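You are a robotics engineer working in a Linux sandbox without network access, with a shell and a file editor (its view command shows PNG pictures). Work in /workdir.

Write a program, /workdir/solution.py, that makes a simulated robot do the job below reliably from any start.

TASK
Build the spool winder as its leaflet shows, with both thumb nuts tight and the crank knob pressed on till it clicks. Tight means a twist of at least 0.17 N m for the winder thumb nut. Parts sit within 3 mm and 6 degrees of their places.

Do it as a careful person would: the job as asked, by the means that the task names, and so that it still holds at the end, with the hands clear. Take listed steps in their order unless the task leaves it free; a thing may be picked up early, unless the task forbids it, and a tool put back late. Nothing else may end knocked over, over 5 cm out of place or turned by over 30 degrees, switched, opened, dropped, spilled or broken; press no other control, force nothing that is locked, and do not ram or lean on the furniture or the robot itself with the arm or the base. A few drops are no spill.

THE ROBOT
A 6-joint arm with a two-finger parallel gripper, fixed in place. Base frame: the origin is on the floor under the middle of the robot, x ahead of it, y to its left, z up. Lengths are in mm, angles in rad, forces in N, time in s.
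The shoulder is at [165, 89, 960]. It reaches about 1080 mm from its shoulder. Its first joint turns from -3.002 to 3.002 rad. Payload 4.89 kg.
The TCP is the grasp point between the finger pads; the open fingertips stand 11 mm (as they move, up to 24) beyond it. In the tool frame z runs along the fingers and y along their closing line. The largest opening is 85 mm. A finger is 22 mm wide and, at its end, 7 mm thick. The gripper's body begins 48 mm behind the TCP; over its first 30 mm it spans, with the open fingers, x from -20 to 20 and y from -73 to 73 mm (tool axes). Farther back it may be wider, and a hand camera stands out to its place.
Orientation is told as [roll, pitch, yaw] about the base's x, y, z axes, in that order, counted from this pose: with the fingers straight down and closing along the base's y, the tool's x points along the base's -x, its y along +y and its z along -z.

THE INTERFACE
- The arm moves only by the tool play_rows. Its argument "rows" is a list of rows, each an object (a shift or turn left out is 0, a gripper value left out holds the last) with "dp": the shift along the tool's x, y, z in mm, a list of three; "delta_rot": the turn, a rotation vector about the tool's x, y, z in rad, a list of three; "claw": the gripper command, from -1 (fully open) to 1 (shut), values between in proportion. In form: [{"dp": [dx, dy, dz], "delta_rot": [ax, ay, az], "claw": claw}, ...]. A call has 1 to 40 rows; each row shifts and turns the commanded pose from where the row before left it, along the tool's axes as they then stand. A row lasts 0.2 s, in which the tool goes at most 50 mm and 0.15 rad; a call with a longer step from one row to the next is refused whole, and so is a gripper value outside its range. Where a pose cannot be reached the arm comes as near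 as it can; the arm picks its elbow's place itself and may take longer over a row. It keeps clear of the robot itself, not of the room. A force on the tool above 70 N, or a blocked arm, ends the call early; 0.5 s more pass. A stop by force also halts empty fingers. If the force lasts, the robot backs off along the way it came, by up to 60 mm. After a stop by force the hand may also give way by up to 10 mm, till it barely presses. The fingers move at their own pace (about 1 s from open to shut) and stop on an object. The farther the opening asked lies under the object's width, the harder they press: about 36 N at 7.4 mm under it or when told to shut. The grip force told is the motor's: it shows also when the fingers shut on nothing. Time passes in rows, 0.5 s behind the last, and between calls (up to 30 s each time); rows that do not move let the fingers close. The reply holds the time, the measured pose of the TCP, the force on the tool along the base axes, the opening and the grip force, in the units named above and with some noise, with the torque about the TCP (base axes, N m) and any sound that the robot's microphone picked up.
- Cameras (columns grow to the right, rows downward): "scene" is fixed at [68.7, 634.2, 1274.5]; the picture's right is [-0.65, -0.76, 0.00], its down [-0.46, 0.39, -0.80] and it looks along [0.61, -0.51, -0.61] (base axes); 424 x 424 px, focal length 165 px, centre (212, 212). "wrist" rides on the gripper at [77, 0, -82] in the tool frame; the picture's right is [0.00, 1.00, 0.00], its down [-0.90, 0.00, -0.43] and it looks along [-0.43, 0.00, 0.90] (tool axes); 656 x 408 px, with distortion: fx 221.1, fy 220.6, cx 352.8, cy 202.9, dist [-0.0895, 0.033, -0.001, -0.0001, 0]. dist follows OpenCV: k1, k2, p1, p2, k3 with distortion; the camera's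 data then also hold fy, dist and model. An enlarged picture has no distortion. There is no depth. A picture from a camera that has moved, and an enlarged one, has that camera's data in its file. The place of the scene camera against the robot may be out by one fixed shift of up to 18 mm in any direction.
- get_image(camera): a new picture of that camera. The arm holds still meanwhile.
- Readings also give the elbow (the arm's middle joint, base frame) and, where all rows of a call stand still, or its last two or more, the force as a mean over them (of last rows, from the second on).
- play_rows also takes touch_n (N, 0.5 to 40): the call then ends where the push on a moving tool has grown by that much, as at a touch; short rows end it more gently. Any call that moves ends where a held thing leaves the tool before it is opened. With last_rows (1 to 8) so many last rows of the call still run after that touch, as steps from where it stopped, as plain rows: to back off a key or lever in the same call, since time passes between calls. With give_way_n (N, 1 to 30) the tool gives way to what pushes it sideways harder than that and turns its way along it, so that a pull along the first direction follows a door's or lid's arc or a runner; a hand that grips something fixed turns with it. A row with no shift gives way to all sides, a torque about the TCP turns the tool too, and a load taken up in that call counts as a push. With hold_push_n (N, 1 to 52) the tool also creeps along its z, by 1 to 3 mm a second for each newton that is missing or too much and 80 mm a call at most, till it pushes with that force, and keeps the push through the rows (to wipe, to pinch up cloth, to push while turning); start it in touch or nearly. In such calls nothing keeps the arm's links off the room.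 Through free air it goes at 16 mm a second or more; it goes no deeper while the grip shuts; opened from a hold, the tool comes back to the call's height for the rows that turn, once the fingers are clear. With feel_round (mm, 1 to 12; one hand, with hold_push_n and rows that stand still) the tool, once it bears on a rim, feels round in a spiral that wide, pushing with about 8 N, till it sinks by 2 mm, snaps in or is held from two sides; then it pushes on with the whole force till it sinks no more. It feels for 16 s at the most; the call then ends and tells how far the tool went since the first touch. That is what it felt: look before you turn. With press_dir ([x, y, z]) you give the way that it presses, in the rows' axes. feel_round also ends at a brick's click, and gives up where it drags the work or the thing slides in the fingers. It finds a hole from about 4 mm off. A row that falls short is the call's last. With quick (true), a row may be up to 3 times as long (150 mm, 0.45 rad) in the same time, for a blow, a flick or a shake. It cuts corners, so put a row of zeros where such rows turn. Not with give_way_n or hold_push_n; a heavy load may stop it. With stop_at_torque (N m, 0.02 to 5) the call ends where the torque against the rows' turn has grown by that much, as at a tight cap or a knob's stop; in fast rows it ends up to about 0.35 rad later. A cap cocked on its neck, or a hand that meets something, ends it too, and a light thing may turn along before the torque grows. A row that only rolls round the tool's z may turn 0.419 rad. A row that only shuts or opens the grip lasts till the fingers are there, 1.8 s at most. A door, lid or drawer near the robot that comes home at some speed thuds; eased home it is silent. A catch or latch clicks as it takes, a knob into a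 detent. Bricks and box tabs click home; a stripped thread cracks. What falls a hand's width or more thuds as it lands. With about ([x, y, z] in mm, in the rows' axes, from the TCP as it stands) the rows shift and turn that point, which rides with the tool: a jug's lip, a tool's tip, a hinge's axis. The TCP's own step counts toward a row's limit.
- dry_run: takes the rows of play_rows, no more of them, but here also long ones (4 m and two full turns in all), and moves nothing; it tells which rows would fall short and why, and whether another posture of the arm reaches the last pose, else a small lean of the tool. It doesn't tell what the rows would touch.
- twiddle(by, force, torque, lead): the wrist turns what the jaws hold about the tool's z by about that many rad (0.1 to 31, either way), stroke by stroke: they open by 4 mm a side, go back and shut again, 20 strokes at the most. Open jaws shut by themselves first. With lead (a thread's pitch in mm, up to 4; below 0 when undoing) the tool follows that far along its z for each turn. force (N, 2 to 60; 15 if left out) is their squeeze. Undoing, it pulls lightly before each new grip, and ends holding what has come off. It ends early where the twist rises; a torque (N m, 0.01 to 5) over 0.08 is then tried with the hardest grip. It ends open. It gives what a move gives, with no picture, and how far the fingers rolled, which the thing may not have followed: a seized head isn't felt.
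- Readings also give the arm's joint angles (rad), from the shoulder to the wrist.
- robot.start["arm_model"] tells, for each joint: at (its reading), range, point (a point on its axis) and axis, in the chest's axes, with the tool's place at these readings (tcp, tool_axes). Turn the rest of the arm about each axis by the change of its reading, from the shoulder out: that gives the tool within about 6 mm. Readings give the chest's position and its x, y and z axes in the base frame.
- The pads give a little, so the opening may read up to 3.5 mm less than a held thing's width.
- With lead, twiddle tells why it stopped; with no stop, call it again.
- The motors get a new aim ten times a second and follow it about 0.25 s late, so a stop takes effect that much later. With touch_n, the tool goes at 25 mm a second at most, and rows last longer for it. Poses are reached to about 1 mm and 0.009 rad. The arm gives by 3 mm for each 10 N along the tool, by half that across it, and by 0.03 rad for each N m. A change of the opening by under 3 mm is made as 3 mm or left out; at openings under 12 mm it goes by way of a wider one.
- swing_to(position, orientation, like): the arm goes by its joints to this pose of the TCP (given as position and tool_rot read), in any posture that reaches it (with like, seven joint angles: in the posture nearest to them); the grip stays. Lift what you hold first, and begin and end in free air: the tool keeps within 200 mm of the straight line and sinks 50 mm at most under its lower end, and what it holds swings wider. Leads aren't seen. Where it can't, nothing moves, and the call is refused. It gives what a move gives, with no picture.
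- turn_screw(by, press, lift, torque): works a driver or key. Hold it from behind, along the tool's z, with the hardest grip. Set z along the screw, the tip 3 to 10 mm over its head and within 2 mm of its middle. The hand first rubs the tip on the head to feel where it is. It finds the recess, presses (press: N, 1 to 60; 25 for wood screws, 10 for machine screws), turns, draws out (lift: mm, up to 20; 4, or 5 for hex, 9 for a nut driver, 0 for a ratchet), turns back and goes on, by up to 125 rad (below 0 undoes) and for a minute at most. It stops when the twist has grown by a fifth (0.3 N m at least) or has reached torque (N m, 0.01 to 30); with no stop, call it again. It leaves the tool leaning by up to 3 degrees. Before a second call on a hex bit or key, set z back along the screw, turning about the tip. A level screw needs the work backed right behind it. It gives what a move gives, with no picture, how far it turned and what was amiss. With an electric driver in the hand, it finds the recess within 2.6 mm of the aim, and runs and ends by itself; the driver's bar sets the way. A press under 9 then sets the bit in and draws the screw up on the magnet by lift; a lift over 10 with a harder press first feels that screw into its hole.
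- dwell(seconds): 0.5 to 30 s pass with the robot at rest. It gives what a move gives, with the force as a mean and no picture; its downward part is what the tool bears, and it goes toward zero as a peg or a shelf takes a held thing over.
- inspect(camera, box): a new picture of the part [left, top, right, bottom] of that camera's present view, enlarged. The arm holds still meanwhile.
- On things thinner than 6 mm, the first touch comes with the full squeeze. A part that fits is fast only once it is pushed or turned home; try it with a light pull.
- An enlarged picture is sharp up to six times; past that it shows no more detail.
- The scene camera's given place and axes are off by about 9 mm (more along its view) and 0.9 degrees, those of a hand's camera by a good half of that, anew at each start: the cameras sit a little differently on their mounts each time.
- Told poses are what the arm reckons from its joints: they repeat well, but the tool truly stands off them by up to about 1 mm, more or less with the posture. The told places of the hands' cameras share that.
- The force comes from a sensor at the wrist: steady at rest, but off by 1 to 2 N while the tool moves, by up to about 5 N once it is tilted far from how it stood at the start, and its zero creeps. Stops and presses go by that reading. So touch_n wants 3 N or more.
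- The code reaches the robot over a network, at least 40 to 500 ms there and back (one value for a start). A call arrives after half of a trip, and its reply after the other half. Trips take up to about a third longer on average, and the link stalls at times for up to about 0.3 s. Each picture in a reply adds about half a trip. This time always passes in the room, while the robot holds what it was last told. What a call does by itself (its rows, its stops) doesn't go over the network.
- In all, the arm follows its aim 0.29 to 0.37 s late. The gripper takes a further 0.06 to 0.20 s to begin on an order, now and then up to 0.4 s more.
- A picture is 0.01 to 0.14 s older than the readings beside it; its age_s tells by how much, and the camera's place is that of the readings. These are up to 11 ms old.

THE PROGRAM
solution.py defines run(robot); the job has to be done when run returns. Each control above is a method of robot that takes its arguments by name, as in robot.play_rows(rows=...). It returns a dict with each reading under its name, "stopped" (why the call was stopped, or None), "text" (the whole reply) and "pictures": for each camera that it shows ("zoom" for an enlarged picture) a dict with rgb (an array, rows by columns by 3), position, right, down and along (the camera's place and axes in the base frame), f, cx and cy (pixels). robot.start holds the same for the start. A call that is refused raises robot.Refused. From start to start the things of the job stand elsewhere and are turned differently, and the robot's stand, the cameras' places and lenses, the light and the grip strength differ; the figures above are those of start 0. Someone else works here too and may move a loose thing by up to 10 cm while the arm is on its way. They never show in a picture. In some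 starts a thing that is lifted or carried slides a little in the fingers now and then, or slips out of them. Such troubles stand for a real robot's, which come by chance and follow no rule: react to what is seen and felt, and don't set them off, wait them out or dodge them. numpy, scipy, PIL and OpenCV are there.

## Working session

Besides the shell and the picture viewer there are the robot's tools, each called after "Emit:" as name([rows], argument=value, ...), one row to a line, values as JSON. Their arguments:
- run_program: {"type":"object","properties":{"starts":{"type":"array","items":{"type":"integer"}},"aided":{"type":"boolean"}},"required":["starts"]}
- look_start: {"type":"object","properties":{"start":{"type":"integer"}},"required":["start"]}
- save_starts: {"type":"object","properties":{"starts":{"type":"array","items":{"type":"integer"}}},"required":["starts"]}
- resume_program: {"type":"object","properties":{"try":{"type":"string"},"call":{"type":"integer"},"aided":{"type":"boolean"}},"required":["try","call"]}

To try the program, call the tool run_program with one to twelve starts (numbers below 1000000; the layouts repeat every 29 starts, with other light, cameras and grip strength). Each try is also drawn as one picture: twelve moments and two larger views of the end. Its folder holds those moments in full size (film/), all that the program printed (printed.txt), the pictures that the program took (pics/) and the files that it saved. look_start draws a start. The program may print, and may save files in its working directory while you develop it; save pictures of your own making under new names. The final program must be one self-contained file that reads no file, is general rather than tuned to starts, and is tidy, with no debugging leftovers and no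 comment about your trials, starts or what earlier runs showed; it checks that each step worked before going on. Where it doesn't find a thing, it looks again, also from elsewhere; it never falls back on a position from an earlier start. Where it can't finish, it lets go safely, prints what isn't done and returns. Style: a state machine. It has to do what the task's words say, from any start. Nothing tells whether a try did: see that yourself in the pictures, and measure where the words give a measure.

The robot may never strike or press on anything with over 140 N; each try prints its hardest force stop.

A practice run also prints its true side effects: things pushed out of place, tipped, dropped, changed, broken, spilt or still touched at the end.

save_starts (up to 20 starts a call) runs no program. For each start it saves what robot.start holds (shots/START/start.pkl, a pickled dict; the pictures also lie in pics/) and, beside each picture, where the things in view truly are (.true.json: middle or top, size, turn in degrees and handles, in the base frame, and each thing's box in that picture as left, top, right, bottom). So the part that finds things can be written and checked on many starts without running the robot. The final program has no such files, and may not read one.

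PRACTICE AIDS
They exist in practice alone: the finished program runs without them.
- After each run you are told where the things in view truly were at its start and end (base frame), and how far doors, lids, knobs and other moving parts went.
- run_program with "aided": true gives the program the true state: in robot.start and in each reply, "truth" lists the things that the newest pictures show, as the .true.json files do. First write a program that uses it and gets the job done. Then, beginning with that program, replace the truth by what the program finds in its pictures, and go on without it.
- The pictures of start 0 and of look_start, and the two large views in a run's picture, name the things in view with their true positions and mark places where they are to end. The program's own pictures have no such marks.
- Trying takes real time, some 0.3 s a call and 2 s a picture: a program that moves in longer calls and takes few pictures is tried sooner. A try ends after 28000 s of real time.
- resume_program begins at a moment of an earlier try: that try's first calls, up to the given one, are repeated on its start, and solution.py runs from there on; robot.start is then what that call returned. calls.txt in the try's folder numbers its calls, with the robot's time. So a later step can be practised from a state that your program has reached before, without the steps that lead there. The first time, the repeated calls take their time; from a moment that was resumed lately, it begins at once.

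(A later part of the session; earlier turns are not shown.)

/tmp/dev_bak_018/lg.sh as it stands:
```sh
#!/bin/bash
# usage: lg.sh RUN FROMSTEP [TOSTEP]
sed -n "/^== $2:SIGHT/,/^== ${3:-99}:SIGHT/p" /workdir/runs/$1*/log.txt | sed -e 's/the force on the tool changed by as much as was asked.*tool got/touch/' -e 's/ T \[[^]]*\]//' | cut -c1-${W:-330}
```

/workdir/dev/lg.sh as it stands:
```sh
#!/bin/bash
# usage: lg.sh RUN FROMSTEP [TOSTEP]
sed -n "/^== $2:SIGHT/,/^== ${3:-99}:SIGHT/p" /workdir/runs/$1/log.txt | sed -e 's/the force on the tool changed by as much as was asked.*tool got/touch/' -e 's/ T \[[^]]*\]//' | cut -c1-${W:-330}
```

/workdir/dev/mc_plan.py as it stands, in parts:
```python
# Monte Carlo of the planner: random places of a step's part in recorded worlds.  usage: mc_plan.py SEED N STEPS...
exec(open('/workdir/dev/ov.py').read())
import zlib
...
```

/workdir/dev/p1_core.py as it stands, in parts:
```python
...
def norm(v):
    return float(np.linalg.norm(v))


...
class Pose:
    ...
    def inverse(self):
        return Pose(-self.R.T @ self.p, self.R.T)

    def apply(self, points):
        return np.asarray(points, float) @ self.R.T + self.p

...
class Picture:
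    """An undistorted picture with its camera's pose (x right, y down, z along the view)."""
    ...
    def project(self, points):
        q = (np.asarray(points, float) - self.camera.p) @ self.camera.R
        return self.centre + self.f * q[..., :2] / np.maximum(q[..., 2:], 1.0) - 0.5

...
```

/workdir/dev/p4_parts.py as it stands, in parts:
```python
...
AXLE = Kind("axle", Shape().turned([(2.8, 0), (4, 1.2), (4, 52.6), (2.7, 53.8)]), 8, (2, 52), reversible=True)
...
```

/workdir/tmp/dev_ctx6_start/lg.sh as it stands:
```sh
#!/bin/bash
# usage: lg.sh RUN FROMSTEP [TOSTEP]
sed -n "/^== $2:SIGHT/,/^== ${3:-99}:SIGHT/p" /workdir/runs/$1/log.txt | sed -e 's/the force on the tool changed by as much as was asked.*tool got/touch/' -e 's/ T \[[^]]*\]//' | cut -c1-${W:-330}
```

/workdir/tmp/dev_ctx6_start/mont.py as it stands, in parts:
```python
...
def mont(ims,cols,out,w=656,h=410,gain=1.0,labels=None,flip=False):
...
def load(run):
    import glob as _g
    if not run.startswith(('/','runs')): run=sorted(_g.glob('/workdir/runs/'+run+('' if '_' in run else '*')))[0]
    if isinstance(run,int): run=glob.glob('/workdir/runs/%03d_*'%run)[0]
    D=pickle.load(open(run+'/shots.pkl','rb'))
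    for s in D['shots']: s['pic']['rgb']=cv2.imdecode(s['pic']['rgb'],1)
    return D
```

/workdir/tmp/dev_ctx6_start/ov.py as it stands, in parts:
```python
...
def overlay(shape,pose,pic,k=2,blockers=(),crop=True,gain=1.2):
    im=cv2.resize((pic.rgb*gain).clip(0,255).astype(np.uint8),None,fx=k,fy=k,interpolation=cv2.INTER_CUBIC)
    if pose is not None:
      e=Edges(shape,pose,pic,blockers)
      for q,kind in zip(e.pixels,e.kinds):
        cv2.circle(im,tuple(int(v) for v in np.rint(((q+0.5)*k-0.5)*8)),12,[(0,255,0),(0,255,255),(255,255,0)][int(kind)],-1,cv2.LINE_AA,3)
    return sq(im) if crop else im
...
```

```bash
cd /workdir; cat dev/p3_kit.py | sed -n 1,70p; diff tmp/dev_ctx6_start/p8_grasp.py dev/p8_grasp.py | head -250; cat dev/ov.py
```

```text
# ----------------------------------------------------------------------------- the kit

AXLE_HOLES = [vec(x, 0.0, 0.0) for x in (-75.95, -18.65, 38.65, 80.95)]
POST_HOLE = vec(-5.95, 58.0, 0.0)
STUDS = [vec(-135.95, 0.0, 0.0), vec(135.95, 0.0, 0.0)]
PLATE_HOLES = np.array(AXLE_HOLES + [POST_HOLE])
BRIDGE_LENGTH = 300.0
BOARD, TABLE = -16.0, -25.0
BOARD_X, BOARD_Y = (-398.0, 402.0), (-200.2, 139.8)
PLATE_X, PLATE_Y = (-150.0, 152.0), (-46.0, 72.0)
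RACK_LIMITS = (190.2, 390.2), (90.5, 117.0), (BOARD, BOARD + 14.0)
RACK_PLACES = [vec(206.2 + 42.0 * k, 104.0, BOARD) for k in range(5)]


def fixtures_shape():
    """The kit's board with its plate, rack, studs, rests and pins."""
    shape = Shape().block(BOARD_X, BOARD_Y, (TABLE, BOARD)).block(PLATE_X, PLATE_Y, (BOARD, 0))
    shape.block(*RACK_LIMITS)
    for stud in STUDS:
        shape.turned([(2.9, 0), (2.9, 58)], at=stud[:2])
    for x in (-98.5, 100.5):
        shape.block((x - 5, x + 5), (-154, -95), (BOARD, BOARD + 10))
    for place in grid(206.2 + 55.0 * np.arange(4), (-22.3, 37.6)):
        shape.turned([(2, BOARD), (2, BOARD + 6)], at=place)
    return shape.turned([(4.6, BOARD), (4.6, BOARD + 6)], at=(335.3, -116.0))


FIXTURES = fixtures_shape()
RACK = Shape().block(*RACK_LIMITS)
STUD = Shape().turned([(2.9, -58), (2.9, -0.9), (2.0, 0)], rims=(0, 2))
BRIDGE_REST = vec(0.0, -125.0, BOARD + 10.0)
SURROUNDINGS = Shape().block((-800, 800), (350, 500), (TABLE, 270)).block((650, 800), (-450, 500), (TABLE, 270))


def plate_shape():
    shape = Shape()
    for hole in AXLE_HOLES:
        shape.bore(4.05, 0.0, at=hole[:2])
    return shape.bore(5.05, 0.0, at=POST_HOLE[:2])


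def blobs(mask, least=1):
    """The pixel coordinates of each connected region."""
    labels, _ = ndimage.label(mask)
    found = []
    for k, box in enumerate(ndimage.find_objects(labels)):
        rows, columns = np.nonzero(labels[box] == k + 1)
        if len(rows) >= least:
            found.append(np.column_stack([columns + box[1].start, rows + box[0].start]).astype(float))
    return found


def spot_bridge(picture, viewer):
    """The pose of a level teal bar of the bridge's proportions, y pointing away from the viewer."""
    best = None
    for pixels in blobs(likeness(picture.smooth, "teal") > 0.5, 150):
        if picture.rays(pixels)[:, 2].max() > -0.2 or not picture.contains(pixels).all():
            continue
        flat = picture.on_level(pixels, picture.camera.p[2] - 400.0)
        middle, sides, angle = cv2.minAreaRect(flat[:, :2].astype(np.float32))
        misfit = abs(np.log(max(sides) / max(min(sides), 1.0) / 7.3))
        scale = (BRIDGE_LENGTH + 2.0) / max(sides)
        if misfit < 0.3 and 0.4 < scale < 2.0 and (best is None or misfit < best[0]):
            place = picture.camera.p + (vec(*middle, flat[0, 2]) - picture.camera.p) * scale
            yaw = np.radians(angle) + (np.pi / 2 if sides[1] > sides[0] else 0.0)
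            if heading(yaw + np.pi / 2) @ (place - viewer) < 0:
                yaw += np.pi
            best = misfit, Pose(place, turn(UP * yaw))
6c6,7
< THIN = 10.0    # a lying part thinner than this is taken with the fingertips on the ground
---
> THIN = 10.0          # a lying part thinner than this is taken with the fingertips on the ground
> PUSH_SLACK = 8.0     # how far the fingertips go before they meet a part that they push
13d13
<     slant: float
17a18,25
>     @property
>     def attitude(self):
>         return self.held.R.tobytes()
> 
>     @property
>     def by_ends(self):
>         return abs(self.held.axis[1]) > 0.5
> 
20,23c28,30
< def holds(kind):
<     """The holds that close across the part's axis, the firmest and straightest first."""
<     tip, (low, high) = fingertip(kind.width), kind.zone
<     line = np.outer(np.linspace(low, high, 160), UP)
---
> def side_holds(kind, width, low, high):
>     """The holds that close across a cylinder of the part, the firmest and straightest first."""
>     tip, line = fingertip(width), np.outer(np.linspace(low, high, 160), UP)
29,30c36,37
<         if kind.width < THIN:
<             corner = 11.0 * abs(np.cos(slant)) - kind.width / 2 + vec(0.8, 1.3)
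---
>         if width < THIN:
>             corner = 11.0 * abs(np.cos(slant)) - width / 2 + vec(0.8, 1.3)
37c44
<             if length > min(4.5, 0.3 * kind.width) and inside.max() > min(3.5, 0.22 * kind.width) and held.apply(kind.peg)[2] > -32.0:
---
>             if length > min(4.5, 0.3 * width) and inside.max() > min(3.5, 0.22 * width) and held.apply(kind.peg)[2] > -32.0:
40c47
<                 found.append(Hold(cost, slant, held, held.apply(line[inside > 1.0].mean(0)), kind.width))
---
>                 found.append(Hold(cost, held, held.apply(line[inside > 1.0].mean(0)), width))
43a51,54
> def holds(kind):
>     return side_holds(kind, kind.width, *kind.zone)
> 
> 
47,51c58,61
<     tip, R = fingertip(kind.height), turn([-np.pi / 2, 0.0, 0.0])
<     found = []
<     for depth, aside in grid(np.arange(-0.5, kind.width / 2 - 1.0), span(9, 3)):
<         grip = vec(aside, 0.0, tip - depth)
<         found.append(Hold(6.0 / (depth + 4.0) + 0.04 * abs(aside), None, Pose(grip - R @ kind.centre, R), grip, kind.height))
---
>     tip, found = fingertip(kind.height), []
>     for side, spin, depth, aside in grid((-1, 1), SPINS[:3] / 3, np.arange(-0.5, kind.width / 2 - 1.0), span(9, 3)):
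>         grip, R = vec(aside, 0.0, tip - depth), turn([side * np.pi / 2, 0.0, 0.0]) @ turn(UP * spin)
>         found.append(Hold(6.0 / (depth + 4.0) + 0.04 * abs(aside), Pose(grip - R @ kind.centre, R), grip, kind.height))
71a82,85
>     @property
>     def goal(self):
>         return self.place.tool @ self.held
> 
87c101
<         """The cost of the arm's posture, or None where the pose is out of reach or too flat."""
---
>         """The cost of the arm's posture, or None where the pose is too flat or far out of reach."""
89c103
<         if lean > 1.15 or sideways > 0.5 or not all(self.kin.allows(tool.shifted(UP * rise)) for rise in (0.0, 70.0)):
---
>         if lean > 1.15 or sideways > 0.5:
91a106,107
>         if spare < -25.0 or abs(roll) > self.kin.roll_limit:
>             return None
109c125,126
<             if fits(*self.ROOM[-1][1:]) and self.kin.allows(raised) and (arm_gap := self.terrain.arm_gap(raised)) > 5.0:
---
>             if (fits(*self.ROOM[-1][1:]) and self.kin.allows(raised) and self.kin.allows(tool.shifted(UP * 70.0))
>                     and (arm_gap := self.terrain.arm_gap(raised)) > 5.0):
117c134
<         if hold.slant not in postures:
---
>         if hold.attitude not in postures:
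119c136
<             postures[hold.slant] = [(k, pose, self.posture_cost(pose @ back)) for k, pose in spun]
---
>             postures[hold.attitude] = [(k, pose, self.posture_cost(pose @ back)) for k, pose in spun]
121c138
<                  for k, pose, cost in postures[hold.slant] if cost is not None]
---
>                  for k, pose, cost in postures[hold.attitude] if cost is not None]
137c154
<             if hold.slant in at_place and all(cost is None for _, _, cost in at_place[hold.slant]):
---
>             if hold.attitude in at_place and all(cost is None for _, _, cost in at_place[hold.attitude]):
157,158c174,175
<     def park(self, avoid=()):
<         """A plan that stands the part up on a free place of the board or, failing that, lays it down there."""
---
>     def parkings(self, avoid=()):
>         """Plans that stand the part up on a free place of the board or, failing that, lay it down there."""
164,167c181,221
<                     plan = self.plan(choice, place, self.kind.spin if self.kind is BRIDGE else 0.0)
<                     if plan:
<                         return plan
<         return None
---
>                     if plan := self.plan(choice, place, self.kind.spin if self.kind is BRIDGE else 0.0):
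>                         yield plan
> 
>     def turn_over(self):
>         """A plan that lets an overturned part go as nearly upright as the wrist allows, so that it tips onto its foot."""
>         kind, plans = self.kind, []
>         rims = [side_holds(kind, 2 * radius - 1.0, low, high) for radius, low, high in kind.teeth if radius < 30.0]
>         for place in self.world.free_places(self.part, self.world.kit.R, ())[:2]:
>             for hold, lean in product(chain(holds(kind), *rims), (-0.75, -0.55, 1.15)):
>                 for k, pick in self.picks(hold)[:1]:
>                     held = hold.held.spun(-SPINS[k])
>                     goal = self.world.rested(kind, tool_rotation(self.kin.azimuth(place.p), lean) @ held.R, place.p)
>                     if goal.tilt < 1.3 and (stance := self.stance(goal @ held.inverse(), hold.width, 0.0, (0.0, 10.0, 20.0))):
>                         plans.append(Plan(hold.cost + pick.cost + stance.cost + 5.0 * goal.tilt ** 2, pick, stance, held, hold))
>         return min(plans, key=lambda plan: plan.cost, default=None)
> 
>     def supposing(self, pose):
>         """The planner for the part once it has been moved to this pose."""
>         return Planner(self.world, Part(self.kind, pose), self.part)
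> 
>     def pushes(self):
>         """Ways to slide the part with the shut fingertips to where it can be taken: the first tool pose and the shift."""
>         pose, centre, terrain = self.part.pose, self.part.centre, self.terrain
>         points = pose.apply(self.kind.points)
>         sunk = min(terrain.gaps(points, 0).min(), 0.0) - 1.5
>         settled = turn(swing_between(pose.axis, UP)) @ pose.R if pose.tilt < 0.6 else pose.R
>         for length, angle in grid((40.0, 100.0, 210.0), SPINS[::2] + bearing(self.world.kit.R[:, 0])):
>             way = heading(angle)
>             path = np.outer(np.linspace(0.0, length, int(length / 5)), way)
>             if terrain.gaps((points + path[:, None]).reshape(-1, 3), 0).min() < sunk:
>                 continue
>             tip = centre + way * (((points - centre) @ way).min() - 11.0 - PUSH_SLACK)
>             for yaw, lean in [(angle + spin, 0.0) for spin in SPINS[::6]] + [(self.kin.azimuth(tip), 0.7)]:
>                 R = tool_rotation(yaw, lean)
>                 tool = Pose(tip - R[:, 2] * fingertip(0.0), R)
>                 rise = 2.5 - min(terrain.hand_gap(tool.shifted(step), 0.0, 2) for step in path[::2])
>                 ends = [tool.shifted(step + UP * rise) for step in path[[0, -1]]]
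>                 if rise < 2.0 and all(self.kin.allows(end) and terrain.arm_gap(end) > 5.0 for end in ends):
>                     if self.supposing(self.world.rested(self.kind, settled, centre + way * (length - PUSH_SLACK))).ways_to_park():
>                         yield ends[0], path[-1]
>                     break
import sys; sys.path.insert(0,'/workdir/dev')
from mont import *
import time,glob
for _f in sorted(glob.glob('/workdir/dev/p[0-9a-z]_*.py')): exec(compile(open(_f).read(),_f,'exec'))
def pics_of(D,tag=None):
    m=Pose(*D['m'])
    return [Picture(s['pic'],m,D['gains'],s['op']) for s in D['shots'] if tag is None or s['tag']==tag]
def overlay(shape,pose,pic,k=2,blockers=(),crop=True,gain=1.2):
    im=cv2.resize((pic.rgb*gain).clip(0,255).astype(np.uint8),None,fx=k,fy=k,interpolation=cv2.INTER_CUBIC)
    if pose is not None:
      e=Edges(shape,pose,pic,blockers)
      for q,kind in zip(e.pixels,e.kinds):
        cv2.circle(im,tuple(int(v) for v in np.rint(((q+0.5)*k-0.5)*8)),12,[(0,255,0),(0,255,255),(255,255,0)][int(kind)],-1,cv2.LINE_AA,3)
    return sq(im) if crop else im
def ortho(pics,kit,z,x=(-520,520),y=(-260,320),k=1.6):
    xs=np.arange(x[0],x[1],1/k); ys=np.arange(y[1],y[0],-1/k)
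    P=kit.apply(np.stack([*np.meshgrid(xs,ys),np.full((len(ys),len(xs)),z)],-1))
    out=np.zeros(P.shape,np.float32); best=np.full(P.shape[:2],-1e9)
    for p in pics:
        q=p.project(P); w=np.minimum(q,p.size-q).min(-1)/p.size[1]; m=(w>best)&(w>0)
        im=cv2.remap(p.rgb,q[...,0].astype(np.float32),q[...,1].astype(np.float32),cv2.INTER_CUBIC)
        out[m]=im[m]; best[m]=w[m]
    return out.clip(0,255).astype(np.uint8)
def recal(D):
    kit=Pose(*D['kit'])
    sg=[(p,plate_holes_in(p,kit)) for p in pics_of(D,'calib')+pics_of(D,'tile') if p.contains(p.project(kit.apply(PLATE_HOLES)),10).sum()>=4]
    m,kit,r=adjust([s for s in sg if s[1] is not None],kit); D['m']=(m.p,m.R); D['kit']=(kit.p,kit.R); return D
def LOG(*a): print(*a)
def tagged(D,*tags):
    m=Pose(*D['m'])
    return [(s['tag'],Picture(s['pic'],m,D['gains'],s['op'])) for s in D['shots'] if any(s['tag']==t or (t.endswith(':') and s['tag'].startswith(t)) or (t.startswith(':') and s['tag'].endswith(t)) for t in tags)]
KINDS={k.name:k for k in STOCK}
def world_at(D,tag,nth=0,kin=None):
    st=[s for s in D['states'] if s[0]==tag][nth]
    w=World(kin,Pose(*D['kit'])); w.cloths=np.full(Terrain.SIZE,TABLE,np.float32); w.parts=[Part(KINDS[n],Pose(p,R),pl) for n,p,R,pl in st[2]]; return w
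def view(run,*tags,cols=4,w=330,h=300,out='/tmp/v.png',crop=True):
    D=load(run); T=tagged(D,*tags)
    mont([(sq if crop else (lambda x:x))((p.rgb*1.15).clip(0,255).astype(np.uint8)) for t,p in T],cols,out,w,h,labels=[t for t,p in T]); print(len(T))
def last_state_pose(D,tag,kind):
    return [Pose(p,R) for n,p,R,pl in [s for s in D['states'] if s[0]==tag][0][2] if n==kind.name]
```

View /workdir/runs/026_start10/film.png

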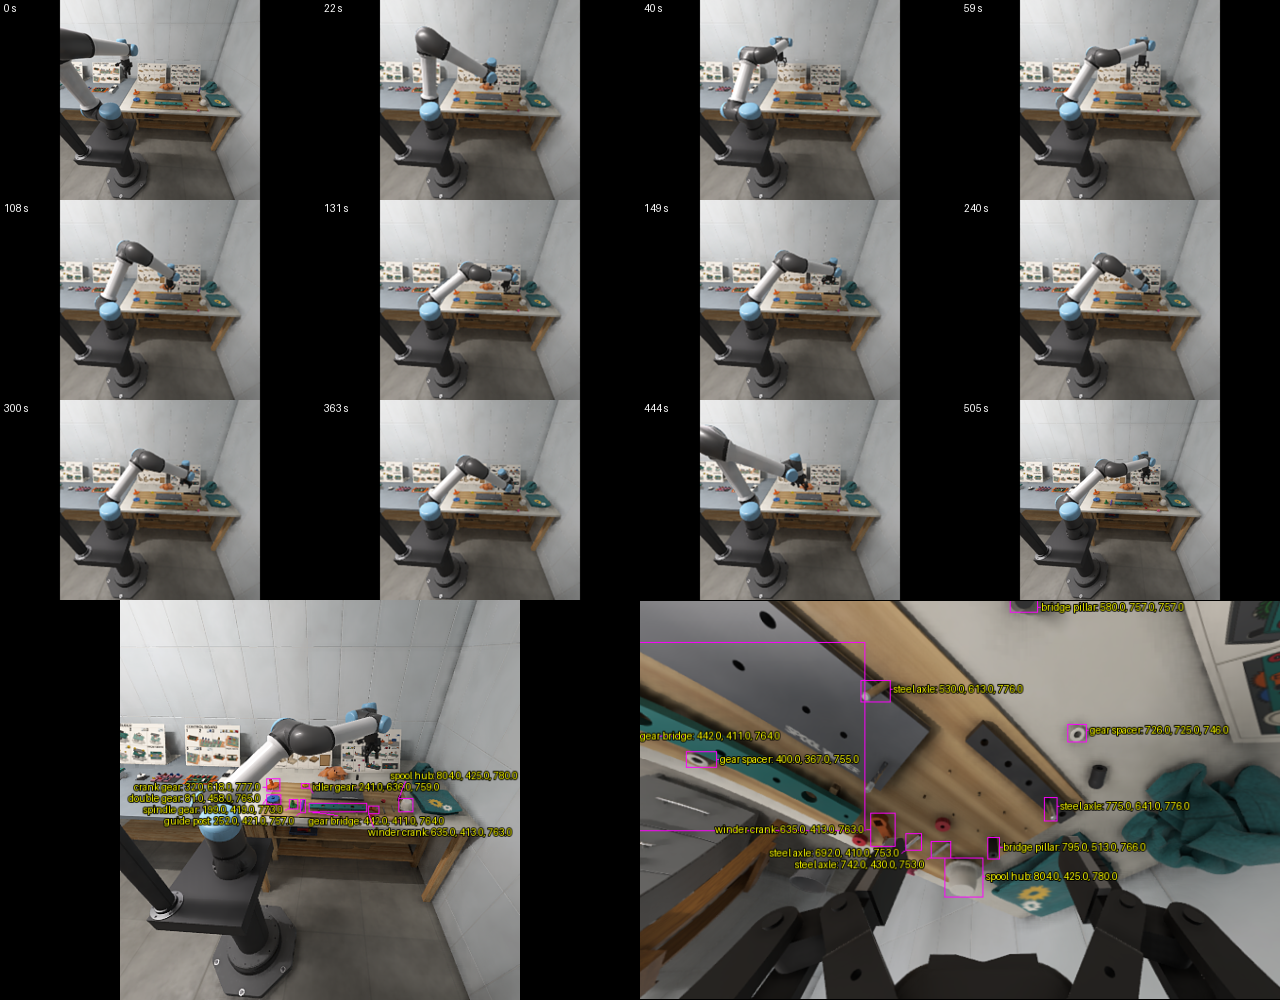

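```bash
cd /workdir; cat > /tmp/a.py <<'E'
exec(open('/workdir/dev/ov.py').read())
import sys
ims=[];lab=[]
for run,step in (('026_start10',0),('026_start19',0),('026_start16',1),('026_start12',0)):
    D=load(run); kit=Pose(*D['kit'])
    tags=[s[0] for s in D['states']]
    i=tags.index('%d:RECOVER'%step)
    j=next(k for k in range(i,len(tags)) if tags[k].endswith('PLAN'))
    call=D['states'][j][1]
    sh=[s for s in D['shots'] if D['states'][i][1]<=s['call']<=call and s['tag'].endswith('LOCATE')]
    m=Pose(*D['m'])
    ax=[Pose(p,R) for n,p,R,pl in D['states'][j][2] if n=='axle']
    for a in ax: print(run, kit.inverse().apply(a.apply(AXLE.centre)).round(1), np.degrees(a.tilt).round(0))
    print([ (t['centre'], kit.inverse().apply(np.array(t['centre'],float)).round(1)) for t in (sh[-1]['truth'] or []) if 'axle' in t['name']])
    for s in sh[-3:][:2]:
        p=Picture(s['pic'],m,D['gains'],s['op'])
        a=min(ax,key=lambda a:norm(p.project(a.apply(AXLE.centre))-p.size/2))
        ims.append(overlay(AXLE.shape,a,p,k=1)); lab.append(run)
mont(ims,4,'/tmp/v.png',330,300,labels=lab)
E
OMP_NUM_THREADS=1 python3 /tmp/a.py; for r in 19 16 12 17; do W=120 dev/lg.sh 026_start$r 0 | grep -A8 DROP | head -24; echo; done
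```

```text
026_start10 [216.5  93.8 -14.4] 90.0
026_start10 [248.2 104.   10.9] 0.0
026_start10 [290.2 104.   10.9] 0.0
026_start10 [332.2 104.   10.9] 0.0
[([530.0, 613.0, 776.0], array([89. , 76.8, 11.1])), ([691.0, 641.0, 776.0], array([250. , 104.9,  11.1])), ([733.0, 641.0, 776.0], array([292. , 104.9,  11.1]))]
026_start19 [216.8  92.6 -12. ] 90.0
026_start19 [248.2 104.   10.9] 0.0
026_start19 [290.2 104.   10.9] 0.0
026_start19 [332.2 104.   10.9] 0.0
[([361.0, 637.0, 792.0], array([17.9, 51.6, 27.1])), ([591.0, 691.0, 776.0], array([247.9, 105.6,  11.1])), ([633.0, 691.0, 776.0], array([289.9, 105.5,  11.1])), ([675.0, 691.0, 776.0], array([331.9, 105.5,  11.1]))]
026_start16 [-75.8   0.1  15.2] 0.0
026_start16 [244.3 118.5  -7.8] 90.0
026_start16 [290.2 104.   10.9] 0.0
026_start16 [332.2 104.   10.9] 0.0
[([567.0, 191.0, 780.0], array([-75.7,  -0.9,  15. ])), ([805.0, 143.0, 753.0], array([126.6, 133.2, -12. ])), ([901.0, 6.0, 776.0], array([291.4, 104.1,  11. ])), ([931.0, -24.0, 776.0], array([333.8, 104.1,  11. ]))]
026_start12 [217.4  91.4  -9.8] 90.0
026_start12 [248.2 104.   10.9] 0.0
026_start12 [290.2 104.   10.9] 0.0
026_start12 [332.2 104.   10.9] 0.0
[([560.0, 635.0, 760.0], array([168.3, 100.4,  -4.9])), ([641.0, 641.0, 776.0], array([249.3, 106.4,  11.1])), ([683.0, 641.0, 776.0], array([291.3, 106.4,  11.1])), ([725.0, 641.0, 776.0], array([333.3, 106.4,  11.1]))]
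DROP 0 axle [-58.  12.  71.]
Setback in FIT: the arm stopped on its way: dropped
== 0:RECOVER axle call 76 clock 160.2 real 170
locate axle 2 True q 0.48 lead 0.19 tilt 87
plan axle NONE
plan axle NONE
Setback in SHIFT: the hand has no room to take or fit the axle
== 0:RECOVER axle call 83 clock 172.0 real 263
locate axle 2 False q 0.48 lead 0.48 tilt 90

DROP 1 axle [57. 42. 71.]
Setback in FIT: the arm stopped on its way: dropped
== 1:RECOVER axle call 107 clock 213.4 real 223
locate axle 2 True q 0.46 lead 0.15 tilt 90
plan axle NONE
plan axle NONE
Setback in SHIFT: the hand has no room to take or fit the axle
== 1:RECOVER axle call 114 clock 224.2 real 331
locate axle 2 False q 0.33 lead 0.33 tilt 90

DROP 0 axle [135.  90.  72.]
Setback in FIT: the arm stopped on its way: dropped
== 0:RECOVER axle call 71 clock 146.4 real 164
locate axle 2 True q 0.47 lead 0.15 tilt 90
plan axle NONE
plan axle NONE
Setback in SHIFT: the hand has no room to take or fit the axle
== 0:RECOVER axle call 78 clock 156.6 real 262
locate axle 2 False q 0.43 lead 0.43 tilt 89
--
DROP 1 axle [226.   3.  56.]
Setback in SET_DOWN: the arm stopped on its way: dropped
== 1:RECOVER axle call 167 clock 470.7 real 683
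locate axle 2 True q 0.63 lead 0.38 tilt 90
plan axle NONE
plan axle NONE
Setback in SHIFT: the hand has no room to take or fit the axle
== 1:RECOVER axle call 174 clock 481.3 real 744
locate axle 2 False q 0.46 lead 0.46 tilt 90

DROP 2 axle [40.  0. 73.]
Setback in FIT: the arm stopped on its way: dropped
== 2:RECOVER axle call 134 clock 242.4 real 242
locate axle 2 True q 0.31 lead 0.08 tilt 60
locate axle 3 True q 0.30 lead 0.06 tilt 57
locate axle 4 True q 0.28 lead 0.04 tilt 60
No axle is seen where one was taken to be.
== 2:SEARCH axle call 145 clock 269.5 real 280
adopt axle 0.46 [91. 30. 27.] tilt 0
--
DROP 3 axle [243.  78. 127.]
Setback in FIT: the arm stopped on its way: dropped
== 3:RECOVER axle call 200 clock 369.6 real 356
locate axle 2 True q 0.31 lead 0.09 tilt 51
locate axle 3 True q 0.33 lead 0.07 tilt 90
locate axle 4 True q 0.55 lead 0.32 tilt 90
plan axle NONE
plan axle NONE
Setback in SHIFT: the hand has no room to take or fit the axle
```

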